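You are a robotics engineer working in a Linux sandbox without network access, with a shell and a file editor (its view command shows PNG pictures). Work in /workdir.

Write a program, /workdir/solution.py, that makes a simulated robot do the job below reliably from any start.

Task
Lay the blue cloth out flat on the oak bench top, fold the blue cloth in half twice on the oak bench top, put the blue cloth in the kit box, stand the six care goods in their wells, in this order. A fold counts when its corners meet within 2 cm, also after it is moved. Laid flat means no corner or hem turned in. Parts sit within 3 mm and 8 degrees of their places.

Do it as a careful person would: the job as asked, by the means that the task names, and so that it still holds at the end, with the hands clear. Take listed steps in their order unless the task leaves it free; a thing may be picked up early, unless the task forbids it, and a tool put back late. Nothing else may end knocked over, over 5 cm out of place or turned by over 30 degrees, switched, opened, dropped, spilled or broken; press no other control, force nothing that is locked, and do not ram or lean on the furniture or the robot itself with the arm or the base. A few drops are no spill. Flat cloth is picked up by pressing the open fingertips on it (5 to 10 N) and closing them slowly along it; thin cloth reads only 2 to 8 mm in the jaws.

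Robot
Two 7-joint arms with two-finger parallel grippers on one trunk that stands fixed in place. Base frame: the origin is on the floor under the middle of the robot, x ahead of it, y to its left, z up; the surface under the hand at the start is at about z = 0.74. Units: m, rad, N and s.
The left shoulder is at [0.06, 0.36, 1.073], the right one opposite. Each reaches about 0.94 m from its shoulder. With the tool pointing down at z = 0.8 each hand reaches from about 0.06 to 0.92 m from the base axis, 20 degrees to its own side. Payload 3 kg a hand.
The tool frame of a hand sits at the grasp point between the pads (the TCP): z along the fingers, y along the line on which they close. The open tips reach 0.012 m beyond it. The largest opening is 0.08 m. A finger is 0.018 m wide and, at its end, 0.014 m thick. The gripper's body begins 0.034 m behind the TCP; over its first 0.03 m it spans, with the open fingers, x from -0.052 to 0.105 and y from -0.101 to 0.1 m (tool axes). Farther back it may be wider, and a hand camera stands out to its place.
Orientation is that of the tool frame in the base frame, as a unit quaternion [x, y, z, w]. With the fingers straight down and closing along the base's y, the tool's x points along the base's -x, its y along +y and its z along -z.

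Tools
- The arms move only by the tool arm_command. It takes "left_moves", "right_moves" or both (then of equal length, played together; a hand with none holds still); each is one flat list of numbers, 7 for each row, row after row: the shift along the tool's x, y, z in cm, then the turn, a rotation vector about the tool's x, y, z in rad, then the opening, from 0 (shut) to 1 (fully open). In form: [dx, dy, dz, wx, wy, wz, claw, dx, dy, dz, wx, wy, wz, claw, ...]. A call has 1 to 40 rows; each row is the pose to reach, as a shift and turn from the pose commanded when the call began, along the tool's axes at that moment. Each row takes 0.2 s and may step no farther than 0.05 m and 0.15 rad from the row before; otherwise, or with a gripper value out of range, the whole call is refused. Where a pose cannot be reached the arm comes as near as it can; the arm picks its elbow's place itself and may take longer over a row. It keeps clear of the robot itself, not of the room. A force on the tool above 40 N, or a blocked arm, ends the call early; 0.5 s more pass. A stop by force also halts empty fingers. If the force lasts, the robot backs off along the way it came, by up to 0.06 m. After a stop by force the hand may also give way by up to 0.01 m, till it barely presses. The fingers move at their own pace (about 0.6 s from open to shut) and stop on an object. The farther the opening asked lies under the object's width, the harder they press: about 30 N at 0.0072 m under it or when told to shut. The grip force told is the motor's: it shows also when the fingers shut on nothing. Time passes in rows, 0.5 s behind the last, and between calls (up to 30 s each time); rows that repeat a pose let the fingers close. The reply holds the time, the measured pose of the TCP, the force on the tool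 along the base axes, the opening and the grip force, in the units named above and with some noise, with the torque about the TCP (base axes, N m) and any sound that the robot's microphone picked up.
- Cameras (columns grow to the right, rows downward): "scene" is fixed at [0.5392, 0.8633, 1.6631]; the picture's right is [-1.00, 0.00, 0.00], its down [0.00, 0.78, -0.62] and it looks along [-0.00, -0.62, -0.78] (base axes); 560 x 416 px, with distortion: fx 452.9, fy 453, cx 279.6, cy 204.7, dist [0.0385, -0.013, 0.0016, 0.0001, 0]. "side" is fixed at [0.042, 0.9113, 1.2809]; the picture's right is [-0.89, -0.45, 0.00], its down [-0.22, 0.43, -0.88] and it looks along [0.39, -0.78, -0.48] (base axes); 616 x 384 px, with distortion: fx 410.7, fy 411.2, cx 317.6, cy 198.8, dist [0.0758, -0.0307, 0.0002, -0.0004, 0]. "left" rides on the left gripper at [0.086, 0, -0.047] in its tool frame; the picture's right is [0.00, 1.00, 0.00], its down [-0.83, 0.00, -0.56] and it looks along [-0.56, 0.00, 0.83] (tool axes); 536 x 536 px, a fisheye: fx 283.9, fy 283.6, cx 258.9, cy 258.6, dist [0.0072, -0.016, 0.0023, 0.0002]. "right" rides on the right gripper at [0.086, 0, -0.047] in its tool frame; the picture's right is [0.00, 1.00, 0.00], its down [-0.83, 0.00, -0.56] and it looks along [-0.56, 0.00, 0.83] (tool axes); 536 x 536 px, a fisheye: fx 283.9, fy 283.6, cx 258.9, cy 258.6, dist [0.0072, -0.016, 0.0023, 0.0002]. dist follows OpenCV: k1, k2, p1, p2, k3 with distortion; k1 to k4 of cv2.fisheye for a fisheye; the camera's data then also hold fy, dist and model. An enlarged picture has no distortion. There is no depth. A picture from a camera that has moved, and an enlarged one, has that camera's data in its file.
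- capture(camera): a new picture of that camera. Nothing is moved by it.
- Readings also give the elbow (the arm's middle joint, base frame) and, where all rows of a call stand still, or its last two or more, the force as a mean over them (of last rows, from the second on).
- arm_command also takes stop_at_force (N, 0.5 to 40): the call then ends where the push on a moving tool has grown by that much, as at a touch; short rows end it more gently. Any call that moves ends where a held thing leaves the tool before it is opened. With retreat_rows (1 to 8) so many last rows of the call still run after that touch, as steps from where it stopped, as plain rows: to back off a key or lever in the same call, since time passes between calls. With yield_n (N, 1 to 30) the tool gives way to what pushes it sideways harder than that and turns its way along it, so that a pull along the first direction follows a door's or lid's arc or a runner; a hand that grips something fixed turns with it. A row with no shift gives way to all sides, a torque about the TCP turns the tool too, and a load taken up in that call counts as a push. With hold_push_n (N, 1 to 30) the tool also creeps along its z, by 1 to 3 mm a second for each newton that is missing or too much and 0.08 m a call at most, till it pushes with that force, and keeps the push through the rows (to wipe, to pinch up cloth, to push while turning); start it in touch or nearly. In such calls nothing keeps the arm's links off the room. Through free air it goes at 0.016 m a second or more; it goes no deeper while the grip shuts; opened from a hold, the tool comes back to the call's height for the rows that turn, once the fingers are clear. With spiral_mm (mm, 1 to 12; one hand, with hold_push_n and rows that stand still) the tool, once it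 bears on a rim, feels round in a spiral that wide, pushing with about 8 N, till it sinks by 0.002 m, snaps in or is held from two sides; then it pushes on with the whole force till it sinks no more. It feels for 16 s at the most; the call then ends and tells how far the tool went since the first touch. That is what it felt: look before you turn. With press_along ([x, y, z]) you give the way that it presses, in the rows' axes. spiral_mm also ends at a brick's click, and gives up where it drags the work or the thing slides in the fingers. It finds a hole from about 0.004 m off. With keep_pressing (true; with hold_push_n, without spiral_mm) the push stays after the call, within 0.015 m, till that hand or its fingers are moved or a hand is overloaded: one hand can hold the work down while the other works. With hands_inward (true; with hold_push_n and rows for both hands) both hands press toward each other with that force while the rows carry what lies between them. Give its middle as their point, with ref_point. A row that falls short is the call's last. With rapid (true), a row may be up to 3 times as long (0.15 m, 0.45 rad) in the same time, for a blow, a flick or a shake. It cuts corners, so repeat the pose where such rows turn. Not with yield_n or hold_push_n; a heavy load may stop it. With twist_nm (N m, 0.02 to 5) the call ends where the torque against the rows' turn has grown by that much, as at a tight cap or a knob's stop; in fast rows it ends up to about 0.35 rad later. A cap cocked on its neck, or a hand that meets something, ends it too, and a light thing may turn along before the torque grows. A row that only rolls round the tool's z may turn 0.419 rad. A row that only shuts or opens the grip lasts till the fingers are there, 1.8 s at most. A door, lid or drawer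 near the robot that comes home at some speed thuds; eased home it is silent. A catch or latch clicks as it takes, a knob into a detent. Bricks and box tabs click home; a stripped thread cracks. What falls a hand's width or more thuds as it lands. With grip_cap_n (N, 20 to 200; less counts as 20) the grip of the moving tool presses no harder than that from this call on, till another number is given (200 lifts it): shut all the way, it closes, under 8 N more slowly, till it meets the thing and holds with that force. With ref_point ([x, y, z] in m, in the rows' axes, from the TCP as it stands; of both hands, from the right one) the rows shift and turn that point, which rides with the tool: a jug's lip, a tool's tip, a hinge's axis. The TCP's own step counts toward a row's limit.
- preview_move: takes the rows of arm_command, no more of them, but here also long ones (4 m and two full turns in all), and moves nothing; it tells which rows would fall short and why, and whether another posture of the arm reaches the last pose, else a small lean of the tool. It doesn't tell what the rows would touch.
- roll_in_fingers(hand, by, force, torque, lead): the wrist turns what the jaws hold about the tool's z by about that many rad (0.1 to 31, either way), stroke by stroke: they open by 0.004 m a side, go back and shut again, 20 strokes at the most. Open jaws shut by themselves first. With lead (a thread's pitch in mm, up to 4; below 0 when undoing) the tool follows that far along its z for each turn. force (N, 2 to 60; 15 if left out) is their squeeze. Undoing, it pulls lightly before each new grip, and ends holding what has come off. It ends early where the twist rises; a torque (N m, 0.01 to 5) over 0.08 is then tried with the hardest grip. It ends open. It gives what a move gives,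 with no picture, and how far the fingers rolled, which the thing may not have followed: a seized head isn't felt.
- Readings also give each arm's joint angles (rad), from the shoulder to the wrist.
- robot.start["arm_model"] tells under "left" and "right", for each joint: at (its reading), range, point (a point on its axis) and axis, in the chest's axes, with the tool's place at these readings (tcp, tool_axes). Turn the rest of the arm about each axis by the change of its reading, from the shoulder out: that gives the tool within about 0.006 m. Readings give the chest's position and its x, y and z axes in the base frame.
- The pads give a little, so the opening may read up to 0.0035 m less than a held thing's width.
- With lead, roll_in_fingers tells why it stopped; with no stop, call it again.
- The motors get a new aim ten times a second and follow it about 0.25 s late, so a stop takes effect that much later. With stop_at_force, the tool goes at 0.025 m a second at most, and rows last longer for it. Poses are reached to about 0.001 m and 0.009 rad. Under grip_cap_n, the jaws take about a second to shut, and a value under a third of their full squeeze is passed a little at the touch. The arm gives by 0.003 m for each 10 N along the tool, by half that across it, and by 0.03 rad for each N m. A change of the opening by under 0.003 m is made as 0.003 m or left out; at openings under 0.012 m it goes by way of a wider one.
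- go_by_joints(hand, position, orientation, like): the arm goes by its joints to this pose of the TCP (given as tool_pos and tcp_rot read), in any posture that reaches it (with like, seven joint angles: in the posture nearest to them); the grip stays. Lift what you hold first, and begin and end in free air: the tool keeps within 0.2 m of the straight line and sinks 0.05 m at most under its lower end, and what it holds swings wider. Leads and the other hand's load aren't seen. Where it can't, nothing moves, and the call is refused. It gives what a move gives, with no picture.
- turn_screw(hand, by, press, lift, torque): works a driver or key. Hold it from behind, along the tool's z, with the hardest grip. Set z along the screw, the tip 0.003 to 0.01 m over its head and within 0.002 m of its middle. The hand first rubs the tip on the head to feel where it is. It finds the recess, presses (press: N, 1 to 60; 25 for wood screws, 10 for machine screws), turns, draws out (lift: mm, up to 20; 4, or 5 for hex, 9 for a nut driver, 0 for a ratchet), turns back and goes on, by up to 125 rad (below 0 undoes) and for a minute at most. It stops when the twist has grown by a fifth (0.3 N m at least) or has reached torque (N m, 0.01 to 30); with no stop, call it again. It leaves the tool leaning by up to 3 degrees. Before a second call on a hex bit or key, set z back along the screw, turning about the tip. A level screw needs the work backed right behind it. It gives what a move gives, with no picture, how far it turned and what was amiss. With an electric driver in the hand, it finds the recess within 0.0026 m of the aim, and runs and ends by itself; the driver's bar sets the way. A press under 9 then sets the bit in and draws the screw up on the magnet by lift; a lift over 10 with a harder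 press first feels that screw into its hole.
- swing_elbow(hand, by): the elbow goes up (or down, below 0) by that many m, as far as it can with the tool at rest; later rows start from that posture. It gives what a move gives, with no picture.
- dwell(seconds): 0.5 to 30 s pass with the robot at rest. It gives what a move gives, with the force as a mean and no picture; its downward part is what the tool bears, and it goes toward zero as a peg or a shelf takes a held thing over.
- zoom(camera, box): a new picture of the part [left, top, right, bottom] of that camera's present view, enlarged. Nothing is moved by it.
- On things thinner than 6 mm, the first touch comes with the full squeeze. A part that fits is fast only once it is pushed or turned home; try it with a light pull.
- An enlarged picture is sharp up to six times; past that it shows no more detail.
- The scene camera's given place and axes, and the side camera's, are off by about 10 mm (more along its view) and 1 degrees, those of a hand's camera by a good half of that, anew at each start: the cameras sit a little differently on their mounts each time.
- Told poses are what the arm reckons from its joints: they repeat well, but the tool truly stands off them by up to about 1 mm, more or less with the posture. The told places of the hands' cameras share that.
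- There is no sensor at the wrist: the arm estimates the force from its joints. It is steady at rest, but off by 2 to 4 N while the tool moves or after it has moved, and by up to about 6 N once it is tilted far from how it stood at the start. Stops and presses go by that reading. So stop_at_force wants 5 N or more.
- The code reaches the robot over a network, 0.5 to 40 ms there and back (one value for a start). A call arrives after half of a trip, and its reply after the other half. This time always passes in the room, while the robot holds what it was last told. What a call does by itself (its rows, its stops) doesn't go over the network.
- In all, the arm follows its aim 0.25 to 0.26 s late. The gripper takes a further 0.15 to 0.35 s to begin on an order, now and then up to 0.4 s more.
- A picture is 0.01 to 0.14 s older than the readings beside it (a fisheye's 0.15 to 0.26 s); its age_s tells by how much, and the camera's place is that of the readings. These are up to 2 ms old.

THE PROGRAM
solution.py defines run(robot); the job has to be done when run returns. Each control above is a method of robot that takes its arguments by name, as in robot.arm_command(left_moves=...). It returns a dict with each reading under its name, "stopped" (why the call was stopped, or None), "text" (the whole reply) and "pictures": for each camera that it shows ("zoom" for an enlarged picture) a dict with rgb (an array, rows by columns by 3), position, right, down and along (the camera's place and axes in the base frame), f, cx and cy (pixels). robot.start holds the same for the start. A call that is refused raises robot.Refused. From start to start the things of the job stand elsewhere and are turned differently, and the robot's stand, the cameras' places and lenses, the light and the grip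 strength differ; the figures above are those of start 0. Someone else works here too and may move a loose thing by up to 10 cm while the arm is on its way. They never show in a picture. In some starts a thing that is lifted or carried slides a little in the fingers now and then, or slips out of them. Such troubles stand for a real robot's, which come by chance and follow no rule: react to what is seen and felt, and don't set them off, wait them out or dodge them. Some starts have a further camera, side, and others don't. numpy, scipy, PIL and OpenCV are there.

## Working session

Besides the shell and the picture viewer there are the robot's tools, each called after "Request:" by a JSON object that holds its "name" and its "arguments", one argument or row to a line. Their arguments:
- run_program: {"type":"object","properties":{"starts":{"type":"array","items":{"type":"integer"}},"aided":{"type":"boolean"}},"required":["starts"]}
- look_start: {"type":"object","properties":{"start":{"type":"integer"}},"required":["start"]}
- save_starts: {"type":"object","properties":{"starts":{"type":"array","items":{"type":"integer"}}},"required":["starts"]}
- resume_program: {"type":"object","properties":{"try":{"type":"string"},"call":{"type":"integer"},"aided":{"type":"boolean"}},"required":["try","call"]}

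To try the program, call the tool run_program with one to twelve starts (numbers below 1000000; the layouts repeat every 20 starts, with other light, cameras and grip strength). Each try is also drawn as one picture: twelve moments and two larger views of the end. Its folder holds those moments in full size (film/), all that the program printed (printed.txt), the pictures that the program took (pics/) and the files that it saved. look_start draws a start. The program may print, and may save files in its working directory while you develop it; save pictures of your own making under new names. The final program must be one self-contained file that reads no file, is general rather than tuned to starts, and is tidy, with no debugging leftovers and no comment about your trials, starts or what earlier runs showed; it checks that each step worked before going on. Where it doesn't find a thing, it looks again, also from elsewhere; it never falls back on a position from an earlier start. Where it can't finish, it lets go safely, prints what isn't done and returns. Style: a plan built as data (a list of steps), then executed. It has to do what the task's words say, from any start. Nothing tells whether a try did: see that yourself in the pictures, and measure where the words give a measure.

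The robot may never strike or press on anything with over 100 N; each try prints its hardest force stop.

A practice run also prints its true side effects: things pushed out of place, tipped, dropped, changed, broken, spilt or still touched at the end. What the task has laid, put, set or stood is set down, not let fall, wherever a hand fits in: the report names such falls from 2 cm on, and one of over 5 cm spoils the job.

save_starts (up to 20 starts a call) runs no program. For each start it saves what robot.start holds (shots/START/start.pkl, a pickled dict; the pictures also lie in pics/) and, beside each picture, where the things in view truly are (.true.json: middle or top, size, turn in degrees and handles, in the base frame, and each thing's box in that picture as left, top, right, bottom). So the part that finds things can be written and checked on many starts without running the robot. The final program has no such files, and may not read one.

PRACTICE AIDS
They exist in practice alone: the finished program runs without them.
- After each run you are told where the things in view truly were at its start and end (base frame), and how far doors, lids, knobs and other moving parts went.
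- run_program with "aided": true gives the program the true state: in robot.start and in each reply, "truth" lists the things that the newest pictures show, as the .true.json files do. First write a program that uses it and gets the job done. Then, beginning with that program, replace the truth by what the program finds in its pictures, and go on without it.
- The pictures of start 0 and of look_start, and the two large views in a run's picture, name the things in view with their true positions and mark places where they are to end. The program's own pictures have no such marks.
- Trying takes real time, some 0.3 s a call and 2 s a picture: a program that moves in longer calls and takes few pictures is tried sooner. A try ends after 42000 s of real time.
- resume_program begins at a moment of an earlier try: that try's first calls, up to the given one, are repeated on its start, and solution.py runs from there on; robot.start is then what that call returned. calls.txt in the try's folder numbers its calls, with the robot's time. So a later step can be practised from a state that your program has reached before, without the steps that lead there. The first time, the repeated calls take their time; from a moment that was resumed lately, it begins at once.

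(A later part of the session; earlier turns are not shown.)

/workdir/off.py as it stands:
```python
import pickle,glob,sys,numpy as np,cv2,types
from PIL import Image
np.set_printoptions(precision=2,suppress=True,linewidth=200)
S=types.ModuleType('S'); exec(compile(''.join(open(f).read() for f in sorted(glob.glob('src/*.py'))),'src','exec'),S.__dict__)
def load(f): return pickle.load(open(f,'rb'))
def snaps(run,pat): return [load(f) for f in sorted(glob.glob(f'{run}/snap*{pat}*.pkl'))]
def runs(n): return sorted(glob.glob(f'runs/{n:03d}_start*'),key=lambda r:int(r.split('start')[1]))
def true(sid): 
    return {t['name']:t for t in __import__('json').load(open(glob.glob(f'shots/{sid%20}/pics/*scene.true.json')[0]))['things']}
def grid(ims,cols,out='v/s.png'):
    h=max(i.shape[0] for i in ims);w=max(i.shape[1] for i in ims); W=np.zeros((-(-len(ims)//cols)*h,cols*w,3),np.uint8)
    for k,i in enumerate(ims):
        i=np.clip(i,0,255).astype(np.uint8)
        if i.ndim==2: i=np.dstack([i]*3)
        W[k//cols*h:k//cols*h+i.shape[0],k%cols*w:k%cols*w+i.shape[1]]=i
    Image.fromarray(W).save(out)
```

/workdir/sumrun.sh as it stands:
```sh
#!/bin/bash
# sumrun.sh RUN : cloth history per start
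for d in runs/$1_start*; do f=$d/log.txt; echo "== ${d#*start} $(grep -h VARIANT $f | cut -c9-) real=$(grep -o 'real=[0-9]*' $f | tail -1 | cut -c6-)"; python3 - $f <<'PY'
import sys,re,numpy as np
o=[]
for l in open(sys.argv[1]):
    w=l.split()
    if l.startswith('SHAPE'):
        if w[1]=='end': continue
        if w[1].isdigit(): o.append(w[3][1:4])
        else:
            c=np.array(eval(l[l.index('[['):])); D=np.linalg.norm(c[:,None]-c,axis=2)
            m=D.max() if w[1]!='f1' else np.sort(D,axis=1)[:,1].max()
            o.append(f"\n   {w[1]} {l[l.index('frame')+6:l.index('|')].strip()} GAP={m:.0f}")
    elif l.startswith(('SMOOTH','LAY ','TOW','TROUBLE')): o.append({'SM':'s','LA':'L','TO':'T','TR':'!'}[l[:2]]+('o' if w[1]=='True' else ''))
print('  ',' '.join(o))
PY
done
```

```bash
cd /workdir; ls runs | sed 's/_start.*//' | uniq -c | awk '{printf "%s:%s ", $2, $1}'; echo; wc -l dev/*.py; cat dev/x.py dev/y.py dev/z.py
```

```text
002:1 003:4 004:9 005:8 006:12 007:8 008:12 009:1 010:1 011:12 012:1 013:1 014:1 015:1 016:1 017:1 018:1 019:1 020:1 021:1 022:1 023:1 024:1 025:1 026:1 027:1 028:1 029:1 030:1 031:1 032:1 033:1 034:1 035:1 036:1 037:12 038:12 039:12 040:1 041:1 042:1 043:1 044:1 045:1 046:1 047:1 048:1 049:1 050:1 051:12 052:1 053:12 054:1 055:1 
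   19 dev/e1.py
    7 dev/e10.py
   16 dev/e11.py
   52 dev/e12.py
   16 dev/e2.py
   64 dev/e3.py
   42 dev/e4.py
   18 dev/e5.py
   22 dev/e6.py
   43 dev/e7.py
   25 dev/e8.py
   68 dev/e9.py
   76 dev/fold.py
   74 dev/full.py
   19 dev/goods_test.py
   41 dev/hooks.py
   36 dev/k.py
  120 dev/lib.py
   22 dev/res.py
   37 dev/x.py
   22 dev/y.py
   13 dev/z.py
  852 total
V={}
def hurry(step): return False
def found(*a): pass
def hang(*a): pass
def corners(): return np.array(_TR['blue cloth']['own_corners'])
def plies(c,way):
    o=np.argsort(-c[:,:2]@way); (Lb,Ub),(Lt,Ut)=[sorted(e,key=lambda i:c[i,2]) for e in(o[:2],o[2:])]; return Ub,Lb,Lt,Ut
def tell(tag,o,way,hung=False):
    c=corners(); Ub,Lb,Lt,Ut=o; f=lambda d:[int(round(1000*(-d[2] if hung else -d[:2]@way))),int(round(1000*d[0]))]
    log('RES',tag,[f(c[i]-c[Lb]) for i in(Ub,Lt,Ut)],'gap',int(1000*norm(c[:,None,:2]-c[:,:2]).max()),'top',_TR['blue cloth']['top_z'])
def peek(a,tag):
    TAG[0]=tag; a.call('capture',camera='scene')
def run(robot):
    V.update(variant()); a,room,C=rebuild(robot,V.get('base','039_start54')); g=V.get; L='left'; way=unit(-np.pi/2)
    TAG[0]='see'; s=C.see(room.work); report('f1',s); o=plies(corners(),way)
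    if g('iron'):
        centre,lines=s.middle_lines(); long=max(lines,key=norm); long=long/norm(long); spine=centre-[norm(min(lines,key=norm))/2-g('in',.006),0]
        for k in g('spots',(0,.045,-.045,.09,-.09,.118,-.118)):
            p=C.pinch_poses(L,spine+k*long,heading(long)+np.pi/2,.016)[0][1]; p=p._replace(z=p.z+.006)
            if k==0: C.come_down({L:p})
            else: a.go({L:[shifted(a.pose(L),(0,0),.018),shifted(p,(0,0),.012),p]})
            a.move({L:[p]},rest=6,hold_push_n=g('iron'))
        C.rise([L]); s=C.see(room.work); report('f1',s)
    centre,lines=s.middle_lines(); ridge=wrap(heading(min(lines,key=norm)),0,np.pi)
    poses=C.pinch_one(L,centre+g('off',0)*unit(ridge)-way*g('bias',0),ridge,g('gap',FULL_GAP)); p=poses[L]; F=g('force',20)
    C.come_down(poses); a.move({L:[p]},rest=5,hold_push_n=F)
    a.move({L:[p._replace(z=a.pose(L).z,gap=x) for x in np.linspace(p.gap,g('narrow',.028),4)]},lead=2,rest=5,hold_push_n=F)
    C.lift(poses,g('up',.016),step=.006,rest=1); a.set_gap(poses,0.); log('hold',a.gap(L))
    end=np.array([room.bay[0],max(room.bay[1]+.23,0.)]); start=end-way*(g('sweep',.16)+.13); turn=wrap(heading(way)+np.pi/2-ridge,0,np.pi); roll=g('roll',0)
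    def at(xy,h,r=0,t=turn): return within_reach(L,Pose(*xy,BENCH_Z+h,p.yaw+t,*(-way*r),0.))
    a.go({L:[at(xy_of(p),.17,0,0),at(start,.17)]},step=.025,rest=2)
    if g('peek'): a.go({'right':[Pose(.62,start[1]-.26,.86,np.pi/2,0,.3)]}); TAG[0]='hang'; a.look('right'); tell('hang',o,way,True); a.go({'right':[C.aside('right')]})
    low=max(.021,.103*np.sin(roll)-.034*np.cos(roll)+.006)
    a.go({L:[at(start,.16,roll),at(end-.13*way,.105,roll),at(end-.015*way,low+.009,roll),at(end,low,roll)]},step=.025)
    a.set_gap(poses,.02)
    if roll: a.go({L:[shifted(a.pose(L),way*.02,.012)]},step=.012)
    C.rise(poses); TAG[0]='see'; s=C.see(end-.06*way); report('f2',s); tell('f2',o,way); return a,room,C,s,o
def run(robot):
    V.update(variant()); a,room,C=rebuild(robot,V.get('base','039_start54')); g=V.get; H=g('hand','left')
    TAG[0]='see'; s=C.see(room.work); report('f1',s); Ub,Lb,Lt,Ut=plies(corners(),unit(-np.pi/2)); o=(Lt,Ut,Ub,Lb); W=unit(-np.pi/2)
    centre,lines=s.middle_lines(); long=max(lines,key=norm); long=long*np.sign(long[1]); way=long/norm(long); across=turned(way,-np.pi/2)
    centre=centre+g('off',0)*across
    edge=(s.points[np.abs(cross(s.points-centre,way))<.01]-centre)@way; A=centre+way*(edge.min()+.002); B=centre+way*(edge.max()-.002)
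    deep,gap=g('deep',.026),g('gap',.04)
    poses=C.pinch_one(H,A+way*(deep-gap/2),heading(across),gap); lean=g('lean',0.)*way
    poses={H:poses[H]._replace(lean_x=poses[H].lean_x+lean[0],lean_y=poses[H].lean_y+lean[1],z=poses[H].z+.002)}; p=poses[H]
    C.come_down(poses); F=g('force',20); narrow=g('narrow',.022); up=g('up',.012)
    a.move({H:[p]},rest=5,hold_push_n=F); z=a.pose(H).z
    a.move({H:[shifted(p,way*(gap-x)/2)._replace(z=z,gap=x) for x in np.linspace(gap,narrow,6)]},lead=2,rest=5,hold_push_n=F)
    C.lift(poses,up,step=.006,rest=1); a.set_gap(poses,0.); log('hold',a.gap(H)); deep-=up+.002
    start=xy_of(a.pose(H)); end=B-way*(deep-g('more',0.)); top=g('top',.075)
    def at(xy,h,r=0): return within_reach(H,Pose(*xy,BENCH_Z+h,p.yaw,*(-way*r),0.))
    a.go({H:[at(start+(end-start)*k,h) for k,h in((.03,.04),(.2,top*.85),(.45,top))]},step=.015); log('hold',a.gap(H))
    O='right' if H=='left' else 'left'
    peek(a,'mid'); c=corners(); log('RES mid',np.int32(1000*turned(c[[Lt,Ut,Ub,Lb],:2]-B,-heading(way))).tolist(),np.int32(1000*(c[[Lt,Ut,Ub,Lb],2]-BENCH_Z)).tolist())
    a.go({H:[at(start+(end-start)*k,h,r*g('roll',0)) for k,h,r in((.7,top*.9,.5),(.92,.045,1),(1,g('low',.028),1))]},step=.015,rest=1)
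    peek(a,'laid'); c=corners(); log('RES laid',np.int32(1000*turned(c[[Lt,Ut,Ub,Lb],:2]-B,-heading(way))).tolist(),np.int32(1000*(c[[Lt,Ut,Ub,Lb],2]-BENCH_Z)).tolist())
    q=a.pose(H); a.move({H:[shifted(q,way*.012,.004)._replace(gap=.04),shifted(q,way*.03,.03)._replace(gap=.04)]},step=.005,lead=0)
    C.rise(poses); TAG[0]='see'; s=C.see(B-.07*way); report('f2',s); tell('f2',o,W)
_x=run
def run(robot):
    a,room,C,s,o=_x(robot); g=V.get; L=g('hand','left'); W=unit(-np.pi/2)
    for rep in range(g('reps',1)):
        p,q=sorted((k.xy for k in s.corners),key=lambda xy: xy@W)[2:]; m=(p+q)/2; w=unit(wrap(heading(p-q)+np.pi/2,heading(W),np.pi))
        m=m+g('off',0)*np.array([1,0]); deep,gap=g('deep',.022),g('gap',.034)
        edge=s.points[np.abs(cross(s.points-m,w))<.01]; xy=m+w*(((edge-m)@w).max()-deep+gap/2)
        poses=C.pinch_one(L,xy,heading(w)+np.pi/2,gap); poses={L:shifted(poses[L],(0,0),.004)}
        C.pinch(poses,{L:-w*gap/2},force=6)
        W=-W; end=np.array([.6,.06])+W*.07; start=end-W*.26; turn=wrap(heading(W)-heading(w),0,np.pi)
        a.go(C.carry(poses,[(xy-w*.05,.10,0),(xy-w*.1,.17,0),(start,.17,turn)]),step=.025,rest=2)
        a.go(C.carry(poses,[(start,.16,turn),(end-.13*W,.105,turn),(end-.015*W,.03,turn),(end,.021,turn)]),step=.025)
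        a.set_gap(poses,.02); C.rise(poses); s=C.see(end-.06*W); report('f2',s); tell('after',o,W)
```

```bash
cd /workdir; for r in $(ls runs | sed 's/_start.*//' | uniq); do for d in runs/${r}_*; do if [ -f $d/log.txt ]; then v=$(grep -m1 VARIANT $d/log.txt | cut -c1-110); echo "$(basename $d) $v"; fi; done | head -3; done | head -120; cat t27.py; cat lg.sh
```

```text
004_start0 
004_start1 
004_start11 
005_start0 
005_start1 
005_start2 
006_start0 
006_start1 
006_start11 
007_start12 
007_start16 
007_start2 
008_start0 
008_start1 
008_start11 
009_start8 
010_start8 
011_start0 
011_start1 
011_start10 
012_start2 
013_start2 
014_start2 VARIANT gap=.044,force=18
015_start2 VARIANT gap=.072,force=18
016_start2 VARIANT one=1,gap=.072,force=18
017_start2 VARIANT one=1,gap=.072,force=8
018_start2 VARIANT one=1,gap=.072,force=30
019_start2 VARIANT one=1,gap=.072,force=18,off=.025,d=dict(force=14)
020_start2 VARIANT one=1,gap=.08,force=18,off=.012,d=dict(deep=.02,gap=.034)
021_start2 VARIANT one=1,gap=.072,force=28,f=dict(stroke=.008)
022_start2 VARIANT one=1,gap=.058,force=28
023_start2 VARIANT one=1,gap=.072,force=28,f=dict(roll=.7)
024_start2 
025_start2 VARIANT off=.045,gaps=(.014,.007,0.)
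026_start2 VARIANT off=.045,gaps=(.014,.005)
027_start2 VARIANT off=0,gaps=(.03,.02,.012,0.)
028_start2 VARIANT off=0,g0=.08,gaps=(.028,),up=.016
029_start2 VARIANT f=dict()
030_start2 VARIANT f=dict(up=.012)
031_start2 VARIANT f=dict(gap=.07,narrow=.024,up=.013)
032_start13 VARIANT base='011_start13',ops=[('iron',.05,.06,4),('iron',.045,.06,8)]
033_start0 VARIANT base='011_start0',ops=[('drag',.02,.025,3),('iron',.07,.06,4)]
034_start13 VARIANT base='011_start13',ops=[('stamp',.05,.016,6)]
035_start0 VARIANT base='011_start0',ops=[('lay',dict(shake=.14))]
036_start0 VARIANT base='011_start0',ops=[('lay',dict(flip=1)),('stamp',.06,.016,6)]
037_start20 
037_start21 
037_start22 
039_start48 VARIANT pair=1,force=20
039_start49 VARIANT pair=1,force=9
039_start50 VARIANT pair=1,force=9
040_start36 VARIANT iron=12
041_start54 VARIANT roll=0.7
042_start54 VARIANT off=0.03
043_start54 VARIANT deep=0.026
044_start54 VARIANT deep=0.066,gap=0.058
045_start54 VARIANT deep=0.05,gap=0.058,lean=0.05
046_start54 VARIANT deep=0.042,gap=0.05,lean=0.03,off=0.04
047_start54 VARIANT deep=0.042,gap=0.05,lean=0.03,narrow=0.018,up=0.008
048_start54 VARIANT reps=2
051_start60 
051_start61 
051_start62 
052_start65 VARIANT quick=1
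053_start60 VARIANT turns=1
053_start61 VARIANT turns=1
053_start62 VARIANT turns=1
054_start62 VARIANT a=1
055_start62 VARIANT a=1
from off import *
# t27.py cols px run/start:n,n : crops round the cloth
cols=int(sys.argv[1]); N=int(sys.argv[2]); ims=[]
for a in sys.argv[3:]:
    r,_,ns=a.partition(':'); run=f'runs/{r.replace("/","_start")}'
    for n in ns.split(','):
        f=glob.glob(run+f'/snap{int(n):03d}*.pkl')[0]; d=load(f); pic=d['pic']; p=np.ascontiguousarray(pic['rgb'])
        q=p.astype(int); m=S.largest_blob((q[...,2]>q[...,0]+35)&(q[...,1]>q[...,0]+18)); ys,xs=np.nonzero(m); cx,cy=(xs.min()+xs.max())/2,(ys.min()+ys.max())/2; h=max(np.ptp(xs),np.ptp(ys))*.65+8
        k=N/2/h; M=np.array([[k,0,N/2-k*cx],[0,k,N/2-k*cy]]); p=cv2.warpAffine(p,M,(N,N),flags=cv2.INTER_CUBIC)
        if d['cloth'] and d['mount'] is not None:
            for u in S.View(pic,d['mount']).pixels(np.array(d['cloth']['own_corners'])): cv2.circle(p,tuple(np.int32(M@np.r_[u,1]).tolist()),3,(255,0,0),-1)
        cv2.putText(p,f'{r}:{n}',(4,14),0,.5,(255,255,0),1); ims.append(p)
grid(ims,cols)
#!/bin/sh
# lg.sh RUN START : non-call lines of a log
grep -v '^#\|^left_\|^right_\|^left\|^righ' runs/$1_start$2/log.txt | sed 's/np.float64//g; s/Pose(.*yaw=(\(.\{5\}\).*lean_x=(\(.\{5\}\).*lean_y=(\(.\{5\}\).*gap[^)]*)/yaw \1 \2 \3/' | cut -c1-${3:-170}
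```

```bash
cd /workdir; for r in 041 042 043 044 045 046 047 048; do echo == $r; grep -h 'VARIANT\|RES\|hold\|SHAPE' runs/${r}_start54/log.txt | grep -v '^#' | cut -c1-200; done; cat dev/fold.py | head -80
```

```text
== 041
VARIANT roll=0.7
SHAPE f1 area 0.501 frame [145 290] miss 5 | open 0.49 top 0.754 [285   7 286   4 285 286] [[-1, 142], [-3, -143], [2, -143], [0, 143]]
hold 0.0031
RES hang [[-11, 10], [-2, 3], [-3, -6]] gap 51 top 0.912
RES laid [[-12, 9], [0, 4], [2, -1]] gap 17 top 0.789
SHAPE f2 area 0.257 frame [146 149] miss 7 | open 0.25 top 0.76 [ 5 15 19  8 13  7] [[1, 3], [-4, 2], [6, -10], [-4, 5]]
RES f2 [[-12, 10], [1, 5], [3, 0]] gap 18 top 0.76
== 042
VARIANT off=0.03
SHAPE f1 area 0.501 frame [145 290] miss 5 | open 0.49 top 0.754 [285   7 286   4 285 286] [[-1, 142], [-3, -143], [2, -143], [0, 143]]
hold 0.0031
RES hang [[-8, 5], [0, -1], [-4, -5]] gap 38 top 0.924
RES laid [[-12, 11], [-1, 2], [-2, 1]] gap 16 top 0.775
SHAPE f2 area 0.26 frame [147 148] miss 9 | open 0.26 top 0.76 [ 3 17 16  6 14  7] [[-2, 2], [-4, 4], [7, -9], [-3, 2]]
RES f2 [[-13, 11], [-2, 2], [-2, 1]] gap 17 top 0.76
== 043
VARIANT deep=0.026
SHAPE f1 area 0.501 frame [145 290] miss 5 | open 0.49 top 0.754 [285   7 286   4 285 286] [[-1, 142], [-3, -143], [2, -143], [0, 143]]
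hold 0.0022
hold 0.0022
RES mid [[-4, -70], [-3, -71], [-147, -23], [-286, -64]] [1, 5, 79, 1]
RES laid [[-1, -70], [0, -71], [-25, -22], [-171, -99]] [1, 4, 34, 1]
SHAPE f2 area 0.314 frame [169 212] miss 63 | open 0.32 top 0.778 [171 181  35   4  34 173] [[0, 42], [31, -127], [-33, 42], [1, 44]]
RES f2 [[-2, -1], [-2, -35], [-171, 30]] gap 181 top 0.778
== 044
VARIANT deep=0.066,gap=0.058
SHAPE f1 area 0.501 frame [145 289] miss 5 | open 0.49 top 0.754 [285   7 286   4 285 286] [[-1, 142], [-3, -143], [2, -143], [0, 143]]
hold 0.0039
hold 0.0039
RES mid [[-7, -71], [-8, -73], [-182, -55], [-175, -51]] [1, 5, 55, 44]
RES laid [[-6, -71], [-7, -73], [-87, -55], [-83, -52]] [1, 5, 12, 6]
SHAPE f2 area 0.224 frame [131 146] miss 6 | open 0.23 top 0.778 [69 14 69  5 71 68] [[4, 34], [-9, -34], [-3, -34], [7, 34]]
RES f2 [[1, -3], [-68, -10], [-67, -16]] gap 69 top 0.778
== 045
VARIANT deep=0.05,gap=0.058,lean=0.05
SHAPE f1 area 0.501 frame [145 290] miss 5 | open 0.49 top 0.754 [285   7 286   4 285 286] [[-1, 142], [-3, -143], [2, -143], [0, 143]]
hold 0.0024
hold 0.0024
RES mid [[-2, -68], [-4, -71], [-199, -47], [-202, -40]] [1, 5, 67, 43]
RES laid [[-1, -69], [-2, -72], [-66, -58], [-79, -46]] [1, 5, 27, 23]
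SHAPE f2 area 0.248 frame [146 151] miss 11 | open 0.25 top 0.778 [17 15 10  3 11 15] [[0, 0], [-2, -7], [1, 7], [2, -1]]
RES f2 [[1, -2], [8, -1], [-6, -4]] gap 14 top 0.778
== 046
VARIANT deep=0.042,gap=0.05,lean=0.03,off=0.04
SHAPE f1 area 0.501 frame [145 290] miss 5 | open 0.49 top 0.754 [285   7 286   4 285 286] [[-1, 142], [-3, -143], [2, -143], [0, 143]]
hold 0.0031
hold 0.0029
RES mid [[-8, -33], [-7, -34], [-160, -22], [-154, -34]] [1, 5, 99, 76]
RES laid [[-1, -31], [0, -33], [-20, -19], [-31, -36]] [1, 5, 58, 32]
SHAPE f2 area 0.249 frame [144 167] miss 28 | open 0.26 top 0.77 [ 7 30 30  2 32  7] [[1, -9], [3, -6], [-7, 22], [3, -7]]
RES f2 [[-2, -2], [29, -10], [1, 0]] gap 32 top 0.77
== 047
VARIANT deep=0.042,gap=0.05,lean=0.03,narrow=0.018,up=0.008
SHAPE f1 area 0.501 frame [145 290] miss 5 | open 0.49 top 0.754 [285   7 286   4 285 286] [[-1, 142], [-3, -143], [2, -143], [0, 143]]
hold 0.0105
hold 0.0104
RES mid [[-7, -70], [-6, -71], [-195, -50], [-289, -54]] [1, 5, 67, 10]
RES laid [[0, -72], [3, -71], [-65, -62], [-177, -90]] [1, 5, 24, 1]
SHAPE f2 area 0.313 frame [162 213] miss 67 | open 0.33 top 0.778 [180 185   8   4  11 184] [[-3, 43], [16, -136], [-8, 48], [-4, 47]]
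RES f2 [[-4, 1], [1, -4], [-183, 20]] gap 185 top 0.778
== 048
VARIANT reps=2
SHAPE f1 area 0.501 frame [145 290] miss 5 | open 0.49 top 0.754 [285   7 286   4 285 286] [[-1, 142], [-3, -143], [2, -143], [0, 143]]
hold 0.0031
SHAPE f2 area 0.258 frame [147 148] miss 9 | open 0.26 top 0.759 [ 2 16 18  7 13  6] [[-1, 2], [-3, 4], [8, -8], [-4, 4]]
RES f2 [[-12, 11], [-2, 2], [0, -1]] gap 16 top 0.759
hold {'left': 0.0044}
SHAPE f2 area 0.256 frame [145 146] miss 3 | open 0.26 top 0.759 [ 3  7 11 11  7 13] [[-2, -2], [-2, -5], [1, -2], [3, 8]]
RES after [[-3, 3], [-3, 0], [-13, 5]] gap 13 top 0.759
hold {'left': 0.0032}
SHAPE f2 area 0.254 frame [146 147] miss 6 | open 0.27 top 0.756 [ 6  5 12 10  7  8] [[5, 1], [-1, -1], [0, -6], [-3, 5]]
RES after [[-5, 1], [1, 6], [6, -2]] gap 11 top 0.756
def fold(self,centre,across,pair_end,facing,end,gap,force=7,sweep=.13,low=.105,wipe=True):
    arms=self.arms; turn=wrap(pair_end-heading(across)); width=norm(across); way=unit(facing)
    found=self.pinch_pair([(centre+SIDE[h]*across/2,heading(across),gap) for h in HANDS])
    if not found: raise Trouble('no pair')
    poses=found[1]; log('FOLD',[np.array(p) for p in poses.values()],turn)
    self.pinch(poses,force=force)
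    top=BENCH_Z+.165; start=end-way*(sweep+.12)
    arms.go(self.carry(poses,[(centre,top,0,width)]+[(centre+(start-centre)*k,top,turn*k,width) for k in(.33,.67,1)]),step=.025,rest=2)
    self.check_hold(HANDS)
    arms.look('left'); c=np.array(_TR['blue cloth']['own_corners']); log('hang',np.int32(np.c_[turned(c[:,:2]-start,-facing),c[:,2]-top]*1000).tolist())
    arms.go(self.carry(poses,[(start,BENCH_Z+.15,turn,width),(end-.12*way,BENCH_Z+low,turn,width),(end-.015*way,TOUCH_Z+.012,turn,width),(end,TOUCH_Z+.003,turn,width)]),step=.025)
    if wipe: self.slip_off(HANDS,way)
    else:
        arms.set_gap(HANDS,.02); arms.go({h:[within_reach(h,shifted(arms.pose(h),SIDE[h]*.03*unit(pair_end),.08))] for h in HANDS},step=.02)
    self.spine=(end,facing)
def midline(s):
    c=np.array([v.xy for v in s.corners]); m=(c+np.roll(c,-1,0))/2
    across=max((m[0]-m[2],m[1]-m[3]),key=lambda d:abs(d[1])); return c.mean(0),across*np.sign(across[1])*(1-.044/norm(across))
def drag(self,lift=.055,back=.012,ahead=.04,tip=.003):
    arms,room=self.arms,self.room; R='right'; xy,facing=self.spine; way=unit(facing); gap=back+ahead
    pose=min((p for c,p in self.pinch_poses(R,xy+way*(ahead-back)/2,facing+np.pi/2,gap)),key=lambda p:abs(pitch_of(p))+.01*abs(p.yaw))
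    pose=pose._replace(z=BENCH_Z+TIP+tip); self.come_down({R:pose})
    arms.go({R:[shifted(pose,(xy-xy_of(pose))*k)._replace(gap=gap*(1-k)) for k in np.linspace(0,1,7)]},rest=3); log('regrip',arms.gap(R)); arms.look(R)
    self.check_hold([R]); pose=arms.pose(R); into=unit(room.box_heading()); turn=wrap(room.box_heading()-facing)
    at=lambda d,z,k=1:Pose(*(room.bay+into*d),z,pose.yaw+turn*k,0,0,0.)
    z=BENCH_Z+TIP+lift
    arms.go({R:[shifted(pose,way*.03,.015),at(-.17,z),at(-.06,z)]},step=.02); arms.look(R); arms.call('capture',camera='scene')
    arms.go({R:[at(-.01,z),at(.04,BENCH_Z+TIP+.016),at(.052,BENCH_Z+TIP+.011)]},step=.02)
    arms.set_gap([R],.018); arms.go({R:[shifted(arms.pose(R),(0,0),.1)]},step=.02)
def strip_line(s,toward):
    c=np.array([v.xy for v in s.corners]); m=(c+np.roll(c,-1,0))/2
    across=min((m[0]-m[2],m[1]-m[3]),key=norm); return c.mean(0),across*np.sign(across@toward)
def fold_one(self,centre,across,facing,end,gap,force=7,sweep=.16,low=.095,stroke=0,roll=0):
    arms=self.arms; R='right'; way=unit(facing); turn=wrap(facing+np.pi/2-heading(across),0,np.pi)
    pose=self.pinch_poses(R,centre,heading(across),gap)[0][1]; log('FOLD1',np.array(pose),turn)
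    self.pinch({R:pose},force=force); top=BENCH_Z+.165; start=end-way*(sweep+.12)
    at=lambda xy,z,k=1:within_reach(R,Pose(*xy,z,pose.yaw+turn*k,0,0,0.))
    arms.go({R:[at(centre,top,0),at(start,top)]},step=.025,rest=2)
    arms.look(R); c=np.array(_TR['blue cloth']['own_corners']); log('hang',np.int32(np.c_[turned(c[:,:2]-start,-facing),c[:,2]-top]*1000).tolist())
    lean=lambda p,k:p._replace(lean_x=p.lean_x-way[0]*k,lean_y=p.lean_y-way[1]*k)
    if roll:
        h=BENCH_Z+.103*np.sin(roll)-.034*np.cos(roll)+.012
        arms.go({R:[at(start,BENCH_Z+.15),lean(at(end-.12*way,BENCH_Z+low),roll),lean(at(end-.02*way,h),roll),lean(at(end,h),roll)]},step=.025)
        arms.set_gap([R],.016); arms.go({R:[shifted(arms.pose(R),way*.02,.005),shifted(arms.pose(R),way*.05,.05)]},step=.015); self.spine=(end,facing); return
    arms.go({R:[at(start,BENCH_Z+.15),at(end-.12*way,BENCH_Z+low),at(end-.015*way,TOUCH_Z+.012),at(end,TOUCH_Z+.003)]},step=.025)
    arms.set_gap([R],.02)
    if stroke:
        arms.move({R:[shifted(arms.pose(R),way*stroke)]},step=.003,lead=7,hold_push_n=4)
    arms.go({R:[shifted(arms.pose(R),(0,0),.08)]},step=.02); self.spine=(end,facing)
def drag2(self,s,deep=.022,gap=.034,force=6,lift=.055,last=.062):
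    arms,room=self.arms,self.room; R='right'; into=unit(room.box_heading())
    c=np.array([v.xy for v in s.corners]); a,b=c[np.argsort(-c@into)[:2]]; way=unit(wrap(heading(a-b)+np.pi/2,heading(into),np.pi))
    edge=s.points[np.abs(cross(s.points-(a+b)/2,way))<.01]; edge=edge[np.argmax(edge@way)]; line=(a+b)/2+way*((edge-(a+b)/2)@way-deep)
    pose=self.pinch_poses(R,line+way*gap/2,heading(way)+np.pi/2,gap)[0][1]
    self.pinch({R:pose._replace(z=pose.z+.004)},{R:-way*gap/2},force); arms.look(R)
    pose=arms.pose(R); turn=wrap(heading(into)-heading(way))
    at=lambda d,z,k=1:Pose(*(room.bay+into*d),z,pose.yaw+turn*k,0,0,0.)
    z=BENCH_Z+TIP+lift
    arms.go({R:[shifted(pose,way*.03,.005),at(-.17,z),at(-.06,z),at(-.02,z),at(.045,BENCH_Z+TIP+.016),at(last,BENCH_Z+TIP+.011)]},step=.02)
    arms.set_gap([R],.024); arms.go({R:[shifted(arms.pose(R),(0,0),.1)]},step=.02)
def gather(self,poses,force=9,narrow=.028,up=.016):
    arms=self.arms; self.come_down(poses)
    arms.move({h:[p] for h,p in poses.items()},rest=5,hold_push_n=force)
    arms.move({h:[p._replace(z=arms.pose(h).z,gap=g) for g in np.linspace(p.gap,narrow,4)] for h,p in poses.items()},lead=2,rest=5,hold_push_n=force)
    arms.move({h:[shifted(arms.pose(h),(0,0),up)] for h in poses},step=.006,rest=1)
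    arms.set_gap(poses,0.); log('gathered',{h:arms.gap(h) for h in poses})
def fold_g(self,centre,across,facing,end,gap=.08,sweep=.16,low=.105,rel=.02,zend=.003,**g):
    arms=self.arms; R='right'; way=unit(facing); turn=wrap(facing+np.pi/2-heading(across),0,np.pi)
    pose=self.pinch_poses(R,centre,heading(across),gap)[0][1]; log('FOLD1',np.array(pose),turn)
    gather(self,{R:pose},**g); top=BENCH_Z+.17; start=end-way*(sweep+.13)
    at=lambda xy,z,k=1:within_reach(R,Pose(*xy,z,pose.yaw+turn*k,0,0,0.))
    arms.go({R:[at(centre,top,0),at(start,top)]},step=.025,rest=2)
    arms.look(R); c=np.array(_TR['blue cloth']['own_corners']); log('hang',arms.gap(R),np.int32(np.c_[turned(c[:,:2]-start,-facing),c[:,2]-top]*1000).tolist())
    arms.go({R:[at(start,BENCH_Z+.16),at(end-.13*way,BENCH_Z+low),at(end-.015*way,TOUCH_Z+.012),at(end,TOUCH_Z+zend)]},step=.025)
    arms.set_gap([R],rel)
    arms.go({R:[shifted(arms.pose(R),(0,0),.08)]},step=.02); self.spine=(end,facing)
```

```bash
cd /workdir; ./sumrun.sh 053 | cut -c1-220 | head -150
```

```text
== 60 turns=1 real=5363
   .24 T .22 L .36 L .36 L .66 L .77 L .78 L .81 L ! .77 L .81 L ! .77 L .84 s .88 s .82 L .80 L .85 L .80 s .77 To .37 L .69 L .67 L .86 s .75 L .82 L ! .78 L .86 s .82 L .46 L .64
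== 61 turns=1 real=5387
   .24 L .47 L .45 L .61 L .70 L .70 L .71 L .84 s .76 L .77 L .82 s .76 L .85 s .83 s .92 s .96 
   f1 [144 291] miss 5 GAP=5 
   f2 [145 147] miss 6 GAP=9 
   turn [150 153] miss 15 GAP=25 
   turn [149 153] miss 12 GAP=18 
   turn [150 158] miss 17 GAP=30 
   turn [148 156] miss 14 GAP=19 
   turn [149 158] miss 17 GAP=30 .26 L .29 L .31 L .37 L .37
== 62 turns=1 real=5146
   .24 L .77 L .90 s .90 s .89 s .87 L .90 s .87 L .95 s .81 s .87 L .93 s .87 L .91 s .73 L .85 s .84 s .91 s .72 L .84 s .80 s .86 L .82 s .69 To .39 L .46 L .69 L .46 L .64 L .69 L .69 To .29 L .50 L .49
== 63 turns=3 real=5388
   .23 L .46 L .38 L .49 L ! .47 L ! .42 To .19 L .52 L .61 L .65 L .50 L .73 L .92 s .84 s .90 s .85 L .86 s .79 L .85 s .81 s .90 s .81 L .88 s .81 L .85 s .84 s .91 s .82 L .86 s .81 s .91 s .84 L ! .82 s .77 L .85 s 
== 64 turns=3 real=5121
   .29 L .60 L .28 L .36 L .35 L .39 To .18 L .21 L .36 L .37 L .35 L .39 L ! .38 To .25 L .24 L .31 L .28 L .38 L .58 L .48
== 65 topple=3 real=4438
   .31
== 66 turns=1 real=5404
   .23 L .60 L .80 L .85 s .85 s .93 s .94 
   f1 [144 288] miss 7 GAP=6 
   f2 [148 151] miss 10 GAP=29 
   turn [148 208] miss 44 GAP=88 .28 L .33 L .50 L .87 s .91 s .95 
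   f1 [142 288] miss 7 GAP=7 
   f2 [146 155] miss 14 GAP=28 
   turn [151 182] miss 46 GAP=98 .25 L .30 L .57 L .29 T .25 L ! .25 L .34 L .67 L .73 L .93 s .93 s .95 
   f1 [143 293] miss 9 GAP=10 
   f2 [149 151] miss 10 GAP=29 .25
== 68 turns=1 real=5378
   .29 T .27 L .66 L .72 L .88 L .89 s .72 L .88 L .89 L .84 L .84 L .89 s .71 L .93 s .86 s .94 s .85 L .89 s .84 s .92 L .87 s .85 To .32 L .41 L .65 L .68 L .63 L .44 L ! .42 To .27 L .59
== 69 turns=3 real=5122
   .29 L .36 L .76 L ! .72 L ! .72 L .89 s .97 s .97 
   f1 [145 291] miss 5 GAP=7 
   f2 [149 149] miss 6 GAP=18 
   turn [170 234] miss 63 GAP=146 .33 L .63 L .90 s .65 L ! .65 L ! .71 L ! .68 L .92 s .77 L .91 s .89 s .96 s .91 s .95 L .79 L .85 s .82 s .90 s .85 L .83 s .92 s .94 
   f1 [146 291] miss 8 GAP=9 .44 L .46 L .51 L .50 L .51
== 70 turns=3 real=5135
   .28 L .43 L .78 L .76 L .77 L .78 L ! .77 L .87 s .84 s .90 s .90 s .97 
   f1 [145 290] miss 6 GAP=4 
   f2 [149 155] miss 10 GAP=30 
   turn [170 196] miss 52 GAP=103 .29 L .37 L .57 L .81 L .88 L .88 s .88 s .90 s .87 L .91 s .86 s .96 s .87 L .86 s .87 s .96 s .87 L .89 s .83 s .91 s .83 L .82 s .80 s .89
== 72 turns=3 real=5383
   .32 T .31 L .85 s .88 s .86 L .82 s .94 s .94 s .98 s .95 L .89 s .89 s .01 
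   f1 [145 295] miss 6 GAP=4 
   f2 [148 157] miss 10 GAP=27 
   turn [152 177] miss 37 GAP=77 .25 L .47 L .95 s .96 s .99 
   f1 [146 295] miss 5 GAP=6 
   f2 [159 160] miss 19 GAP=43 
   turn [158 216] miss 66 GAP=68 .30 L .45 L .35 L .61 T .30 L .29 L .29 L .39 L .40 L .44
== 77 topple=2 real=11046
   .26
```

```bash
cd /workdir; ls runs/053_start66 | head -20; head -c 1500 runs/053_start66/calls.txt; for s in 60 61 62 63 64 66 68 69; do for r in 051 053; do [ -d runs/${r}_start$s ] && grep -m3 SHAPE runs/${r}_start$s/log.txt | cut -c1-170 | sed "s/^/$r $s /"; done; done
```

```text
calls.txt
film
film.png
log.txt
pics
printed.txt
snap001_see_look-the-bench_left.pkl
snap002_see_look-the-bench_right.pkl
snap003_see_look-the-bench_left.pkl
snap004_see_look-the-bench_right.pkl
snap005_see_look-the-bench_left.pkl
snap006_see_look-the-bench_right.pkl
snap007_see_look-the-bench_left.pkl
snap008_see_look-the-bench_right.pkl
snap009_see_look-the-bench_right.pkl
snap010_see_look-the-bench_right.pkl
snap011_see_look-the-bench_right.pkl
snap012_see_look-the-bench_right.pkl
snap013_see_get-pink-way_right.pkl
snap014_see_get-pink-way_right.pkl
1 0.1 s capture
2 0.1 s capture
3 1.9 s arm_command
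4 2.0 s capture
5 2.0 s capture
6 5.8 s arm_command
7 5.8 s capture
8 5.9 s capture
9 9.7 s arm_command
10 9.7 s capture
11 9.8 s capture
12 16.9 s arm_command
13 18.8 s arm_command
14 21.0 s arm_command
15 21.0 s capture
16 25.0 s arm_command
17 25.0 s capture
18 29.1 s arm_command
19 29.1 s capture
20 31.6 s arm_command
21 31.7 s capture
22 35.5 s arm_command
23 35.6 s capture
24 38.5 s arm_command
25 38.6 s capture
26 39.7 s arm_command
27 39.8 s capture
28 42.0 s arm_command
29 42.0 s capture
30 43.4 s arm_command
31 45.9 s arm_command
32 47.4 s arm_command
33 51.9 s arm_command
34 53.4 s arm_command
35 54.2 s arm_command
36 58.3 s arm_command
37 59.4 s arm_command
38 60.6 s arm_command
39 61.5 s arm_command
40 65.3 s arm_command
41 65.3 s capture
42 67.0 s go_by_joints
43 73.0 s arm_command
44 74.7 s arm_command
45 79.7 s arm_command
46 80.4 s arm_command
47 83.3 s arm_command
48 86.2 s arm_command
49 89.5 s arm_command
50 92.3 s arm_command
51 93.8 s arm_command
52 96.7 s arm_command
53 96.7 s capture
54 102.8 s arm_command
55 103.6 s arm_command
56 107.7 s arm_command
57 108.6 s arm_command
58 112.2 s arm_command
59 113.5 s arm_command
60 116.9 s arm_command
61 119.6 s arm_command
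62 121.2 s arm_command
63 124.1 s arm_command
64 124.1 s capture
65 128.5 s arm_command
66 129.2 s arm_command
67 133.4 s arm_command
68 134.1 s arm_command
69 137.6 s arm_command
70 139.3 s arm_command
71 142.6 s arm_command
72 145.4 s arm_053 60 SHAPE 0 area 0.244 frame [165 171] miss 46 | open 0.24 top 0.799 [ 94  49 164 135 115 114] [[-64, 28], [11, -29], [-9, -74], [64, 73]]
053 60 SHAPE 1 area 0.221 frame [144 208] miss 70 | open 0.23 top 0.796 [ 86 101 177  85 179  81] [[-55, 52], [3, -10], [24, -109], [27, 68]]
053 60 SHAPE 2 area 0.369 frame [242 249] miss 153 | open 0.38 top 0.776 [140 168 258 211 274 119] [[-25, 137], [6, 0], [-107, -125], [125, -12]]
053 61 SHAPE 0 area 0.249 frame [166 196] miss 74 | open 0.25 top 0.799 [ 76  80 179 160 145 127] [[-61, 51], [-16, -11], [-21, -85], [99, 45]]
053 61 SHAPE 1 area 0.471 frame [233 239] miss 78 | open 0.47 top 0.786 [210  95 231 200 289 219] [[-122, 98], [-21, -86], [67, -120], [78, 108]]
053 61 SHAPE 2 area 0.451 frame [186 390] miss 131 | open 0.46 top 0.763 [251 240 265 278 392  40] [[-71, 205], [64, -7], [-95, -187], [104, -12]]
053 62 SHAPE 0 area 0.245 frame [156 188] miss 63 | open 0.26 top 0.797 [ 86  58 161 122 120 102] [[-55, 35], [7, -22], [-14, -77], [62, 65]]
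053 62 SHAPE 1 area 0.778 frame [259 281] miss 37 | open 0.77 top 0.764 [277 151 264 257 296 367] [[-120, 121], [-81, -154], [64, -111], [136, 143]]
053 62 SHAPE 2 area 0.901 frame [278 290] miss 45 [282 272 278 219] [388 354] | open 0.89 top 0.759 [279 273 253 213 389 324] [[-122, 146], [-120, -132], [153, -130], [89, 115]]
053 63 SHAPE 0 area 0.23 frame [154 196] miss 52 | open 0.25 top 0.796 [ 83  83 175 170 164 139] [[-90, 10], [-14, -25], [47, -80], [58, 94]]
053 63 SHAPE 1 area 0.461 frame [230 254] miss 105 | open 0.47 top 0.782 [ 58 218 270 221 274 214] [[-96, -66], [-39, -66], [174, -18], [-39, 148]]
053 63 SHAPE 2 area 0.387 frame [154 346] miss 70 | open 0.39 top 0.777 [170 215 142 190  49 343] [[-27, 19], [-153, -95], [20, 33], [161, 43]]
053 64 SHAPE 0 area 0.298 frame [178 207] miss 75 | open 0.29 top 0.792 [ 81  72 165 156 144 119] [[-60, 56], [-15, -10], [-20, -82], [95, 37]]
053 64 SHAPE 1 area 0.607 frame [222 274] miss 42 | open 0.61 top 0.783 [224 238 206 168 331 248] [[-92, 130], [-108, -94], [129, -116], [70, 81]]
053 64 SHAPE 2 area 0.285 frame [192 198] miss 69 | open 0.31 top 0.803 [251 230 175 194  22 193] [[103, -30], [-148, -52], [81, -25], [-36, 106]]
053 66 SHAPE 0 area 0.234 frame [166 182] miss 63 | open 0.24 top 0.796 [ 81  58 173 145  99 115] [[-62, 13], [11, -21], [-14, -74], [65, 82]]
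053 66 SHAPE 1 area 0.607 frame [258 276] miss 70 | open 0.61 top 0.769 [205  58 261 283 263 237] [[-157, 57], [1, -74], [41, -116], [116, 134]]
053 66 SHAPE 2 area 0.808 frame [274 281] miss 60 | open 0.83 top 0.758 [218 252 270 275 392 319] [[-118, -152], [96, -110], [147, 138], [-123, 124]]
053 68 SHAPE 0 area 0.294 frame [179 199] miss 55 | open 0.29 top 0.79 [ 85  71 180 139 143 120] [[-75, -2], [8, -20], [47, -78], [20, 100]]
053 68 SHAPE 1 area 0.276 frame [148 216] miss 58 | open 0.28 top 0.791 [ 93  69 161  89 161 103] [[-66, 30], [6, -27], [51, -80], [8, 76]]
053 68 SHAPE 2 area 0.669 frame [264 270] miss 68 | open 0.66 top 0.769 [210 217 254 248 364 285] [[-155, 93], [-77, -102], [140, -121], [91, 129]]
053 69 SHAPE 0 area 0.297 frame [162 243] miss 82 | open 0.31 top 0.789 [ 97 147 215 144 240 109] [[-70, 81], [-17, 0], [14, -144], [73, 63]]
053 69 SHAPE 1 area 0.367 frame [164 411] miss 140 | open 0.37 top 0.769 [212 268 259 201 388  18] [[-54, 180], [75, 13], [-77, -208], [57, 14]]
053 69 SHAPE 2 area 0.766 frame [278 297] miss 73 | open 0.75 top 0.767 [272 213 262 281 397 323] [[-162, 135], [-85, -126], [128, -136], [119, 126]]
```

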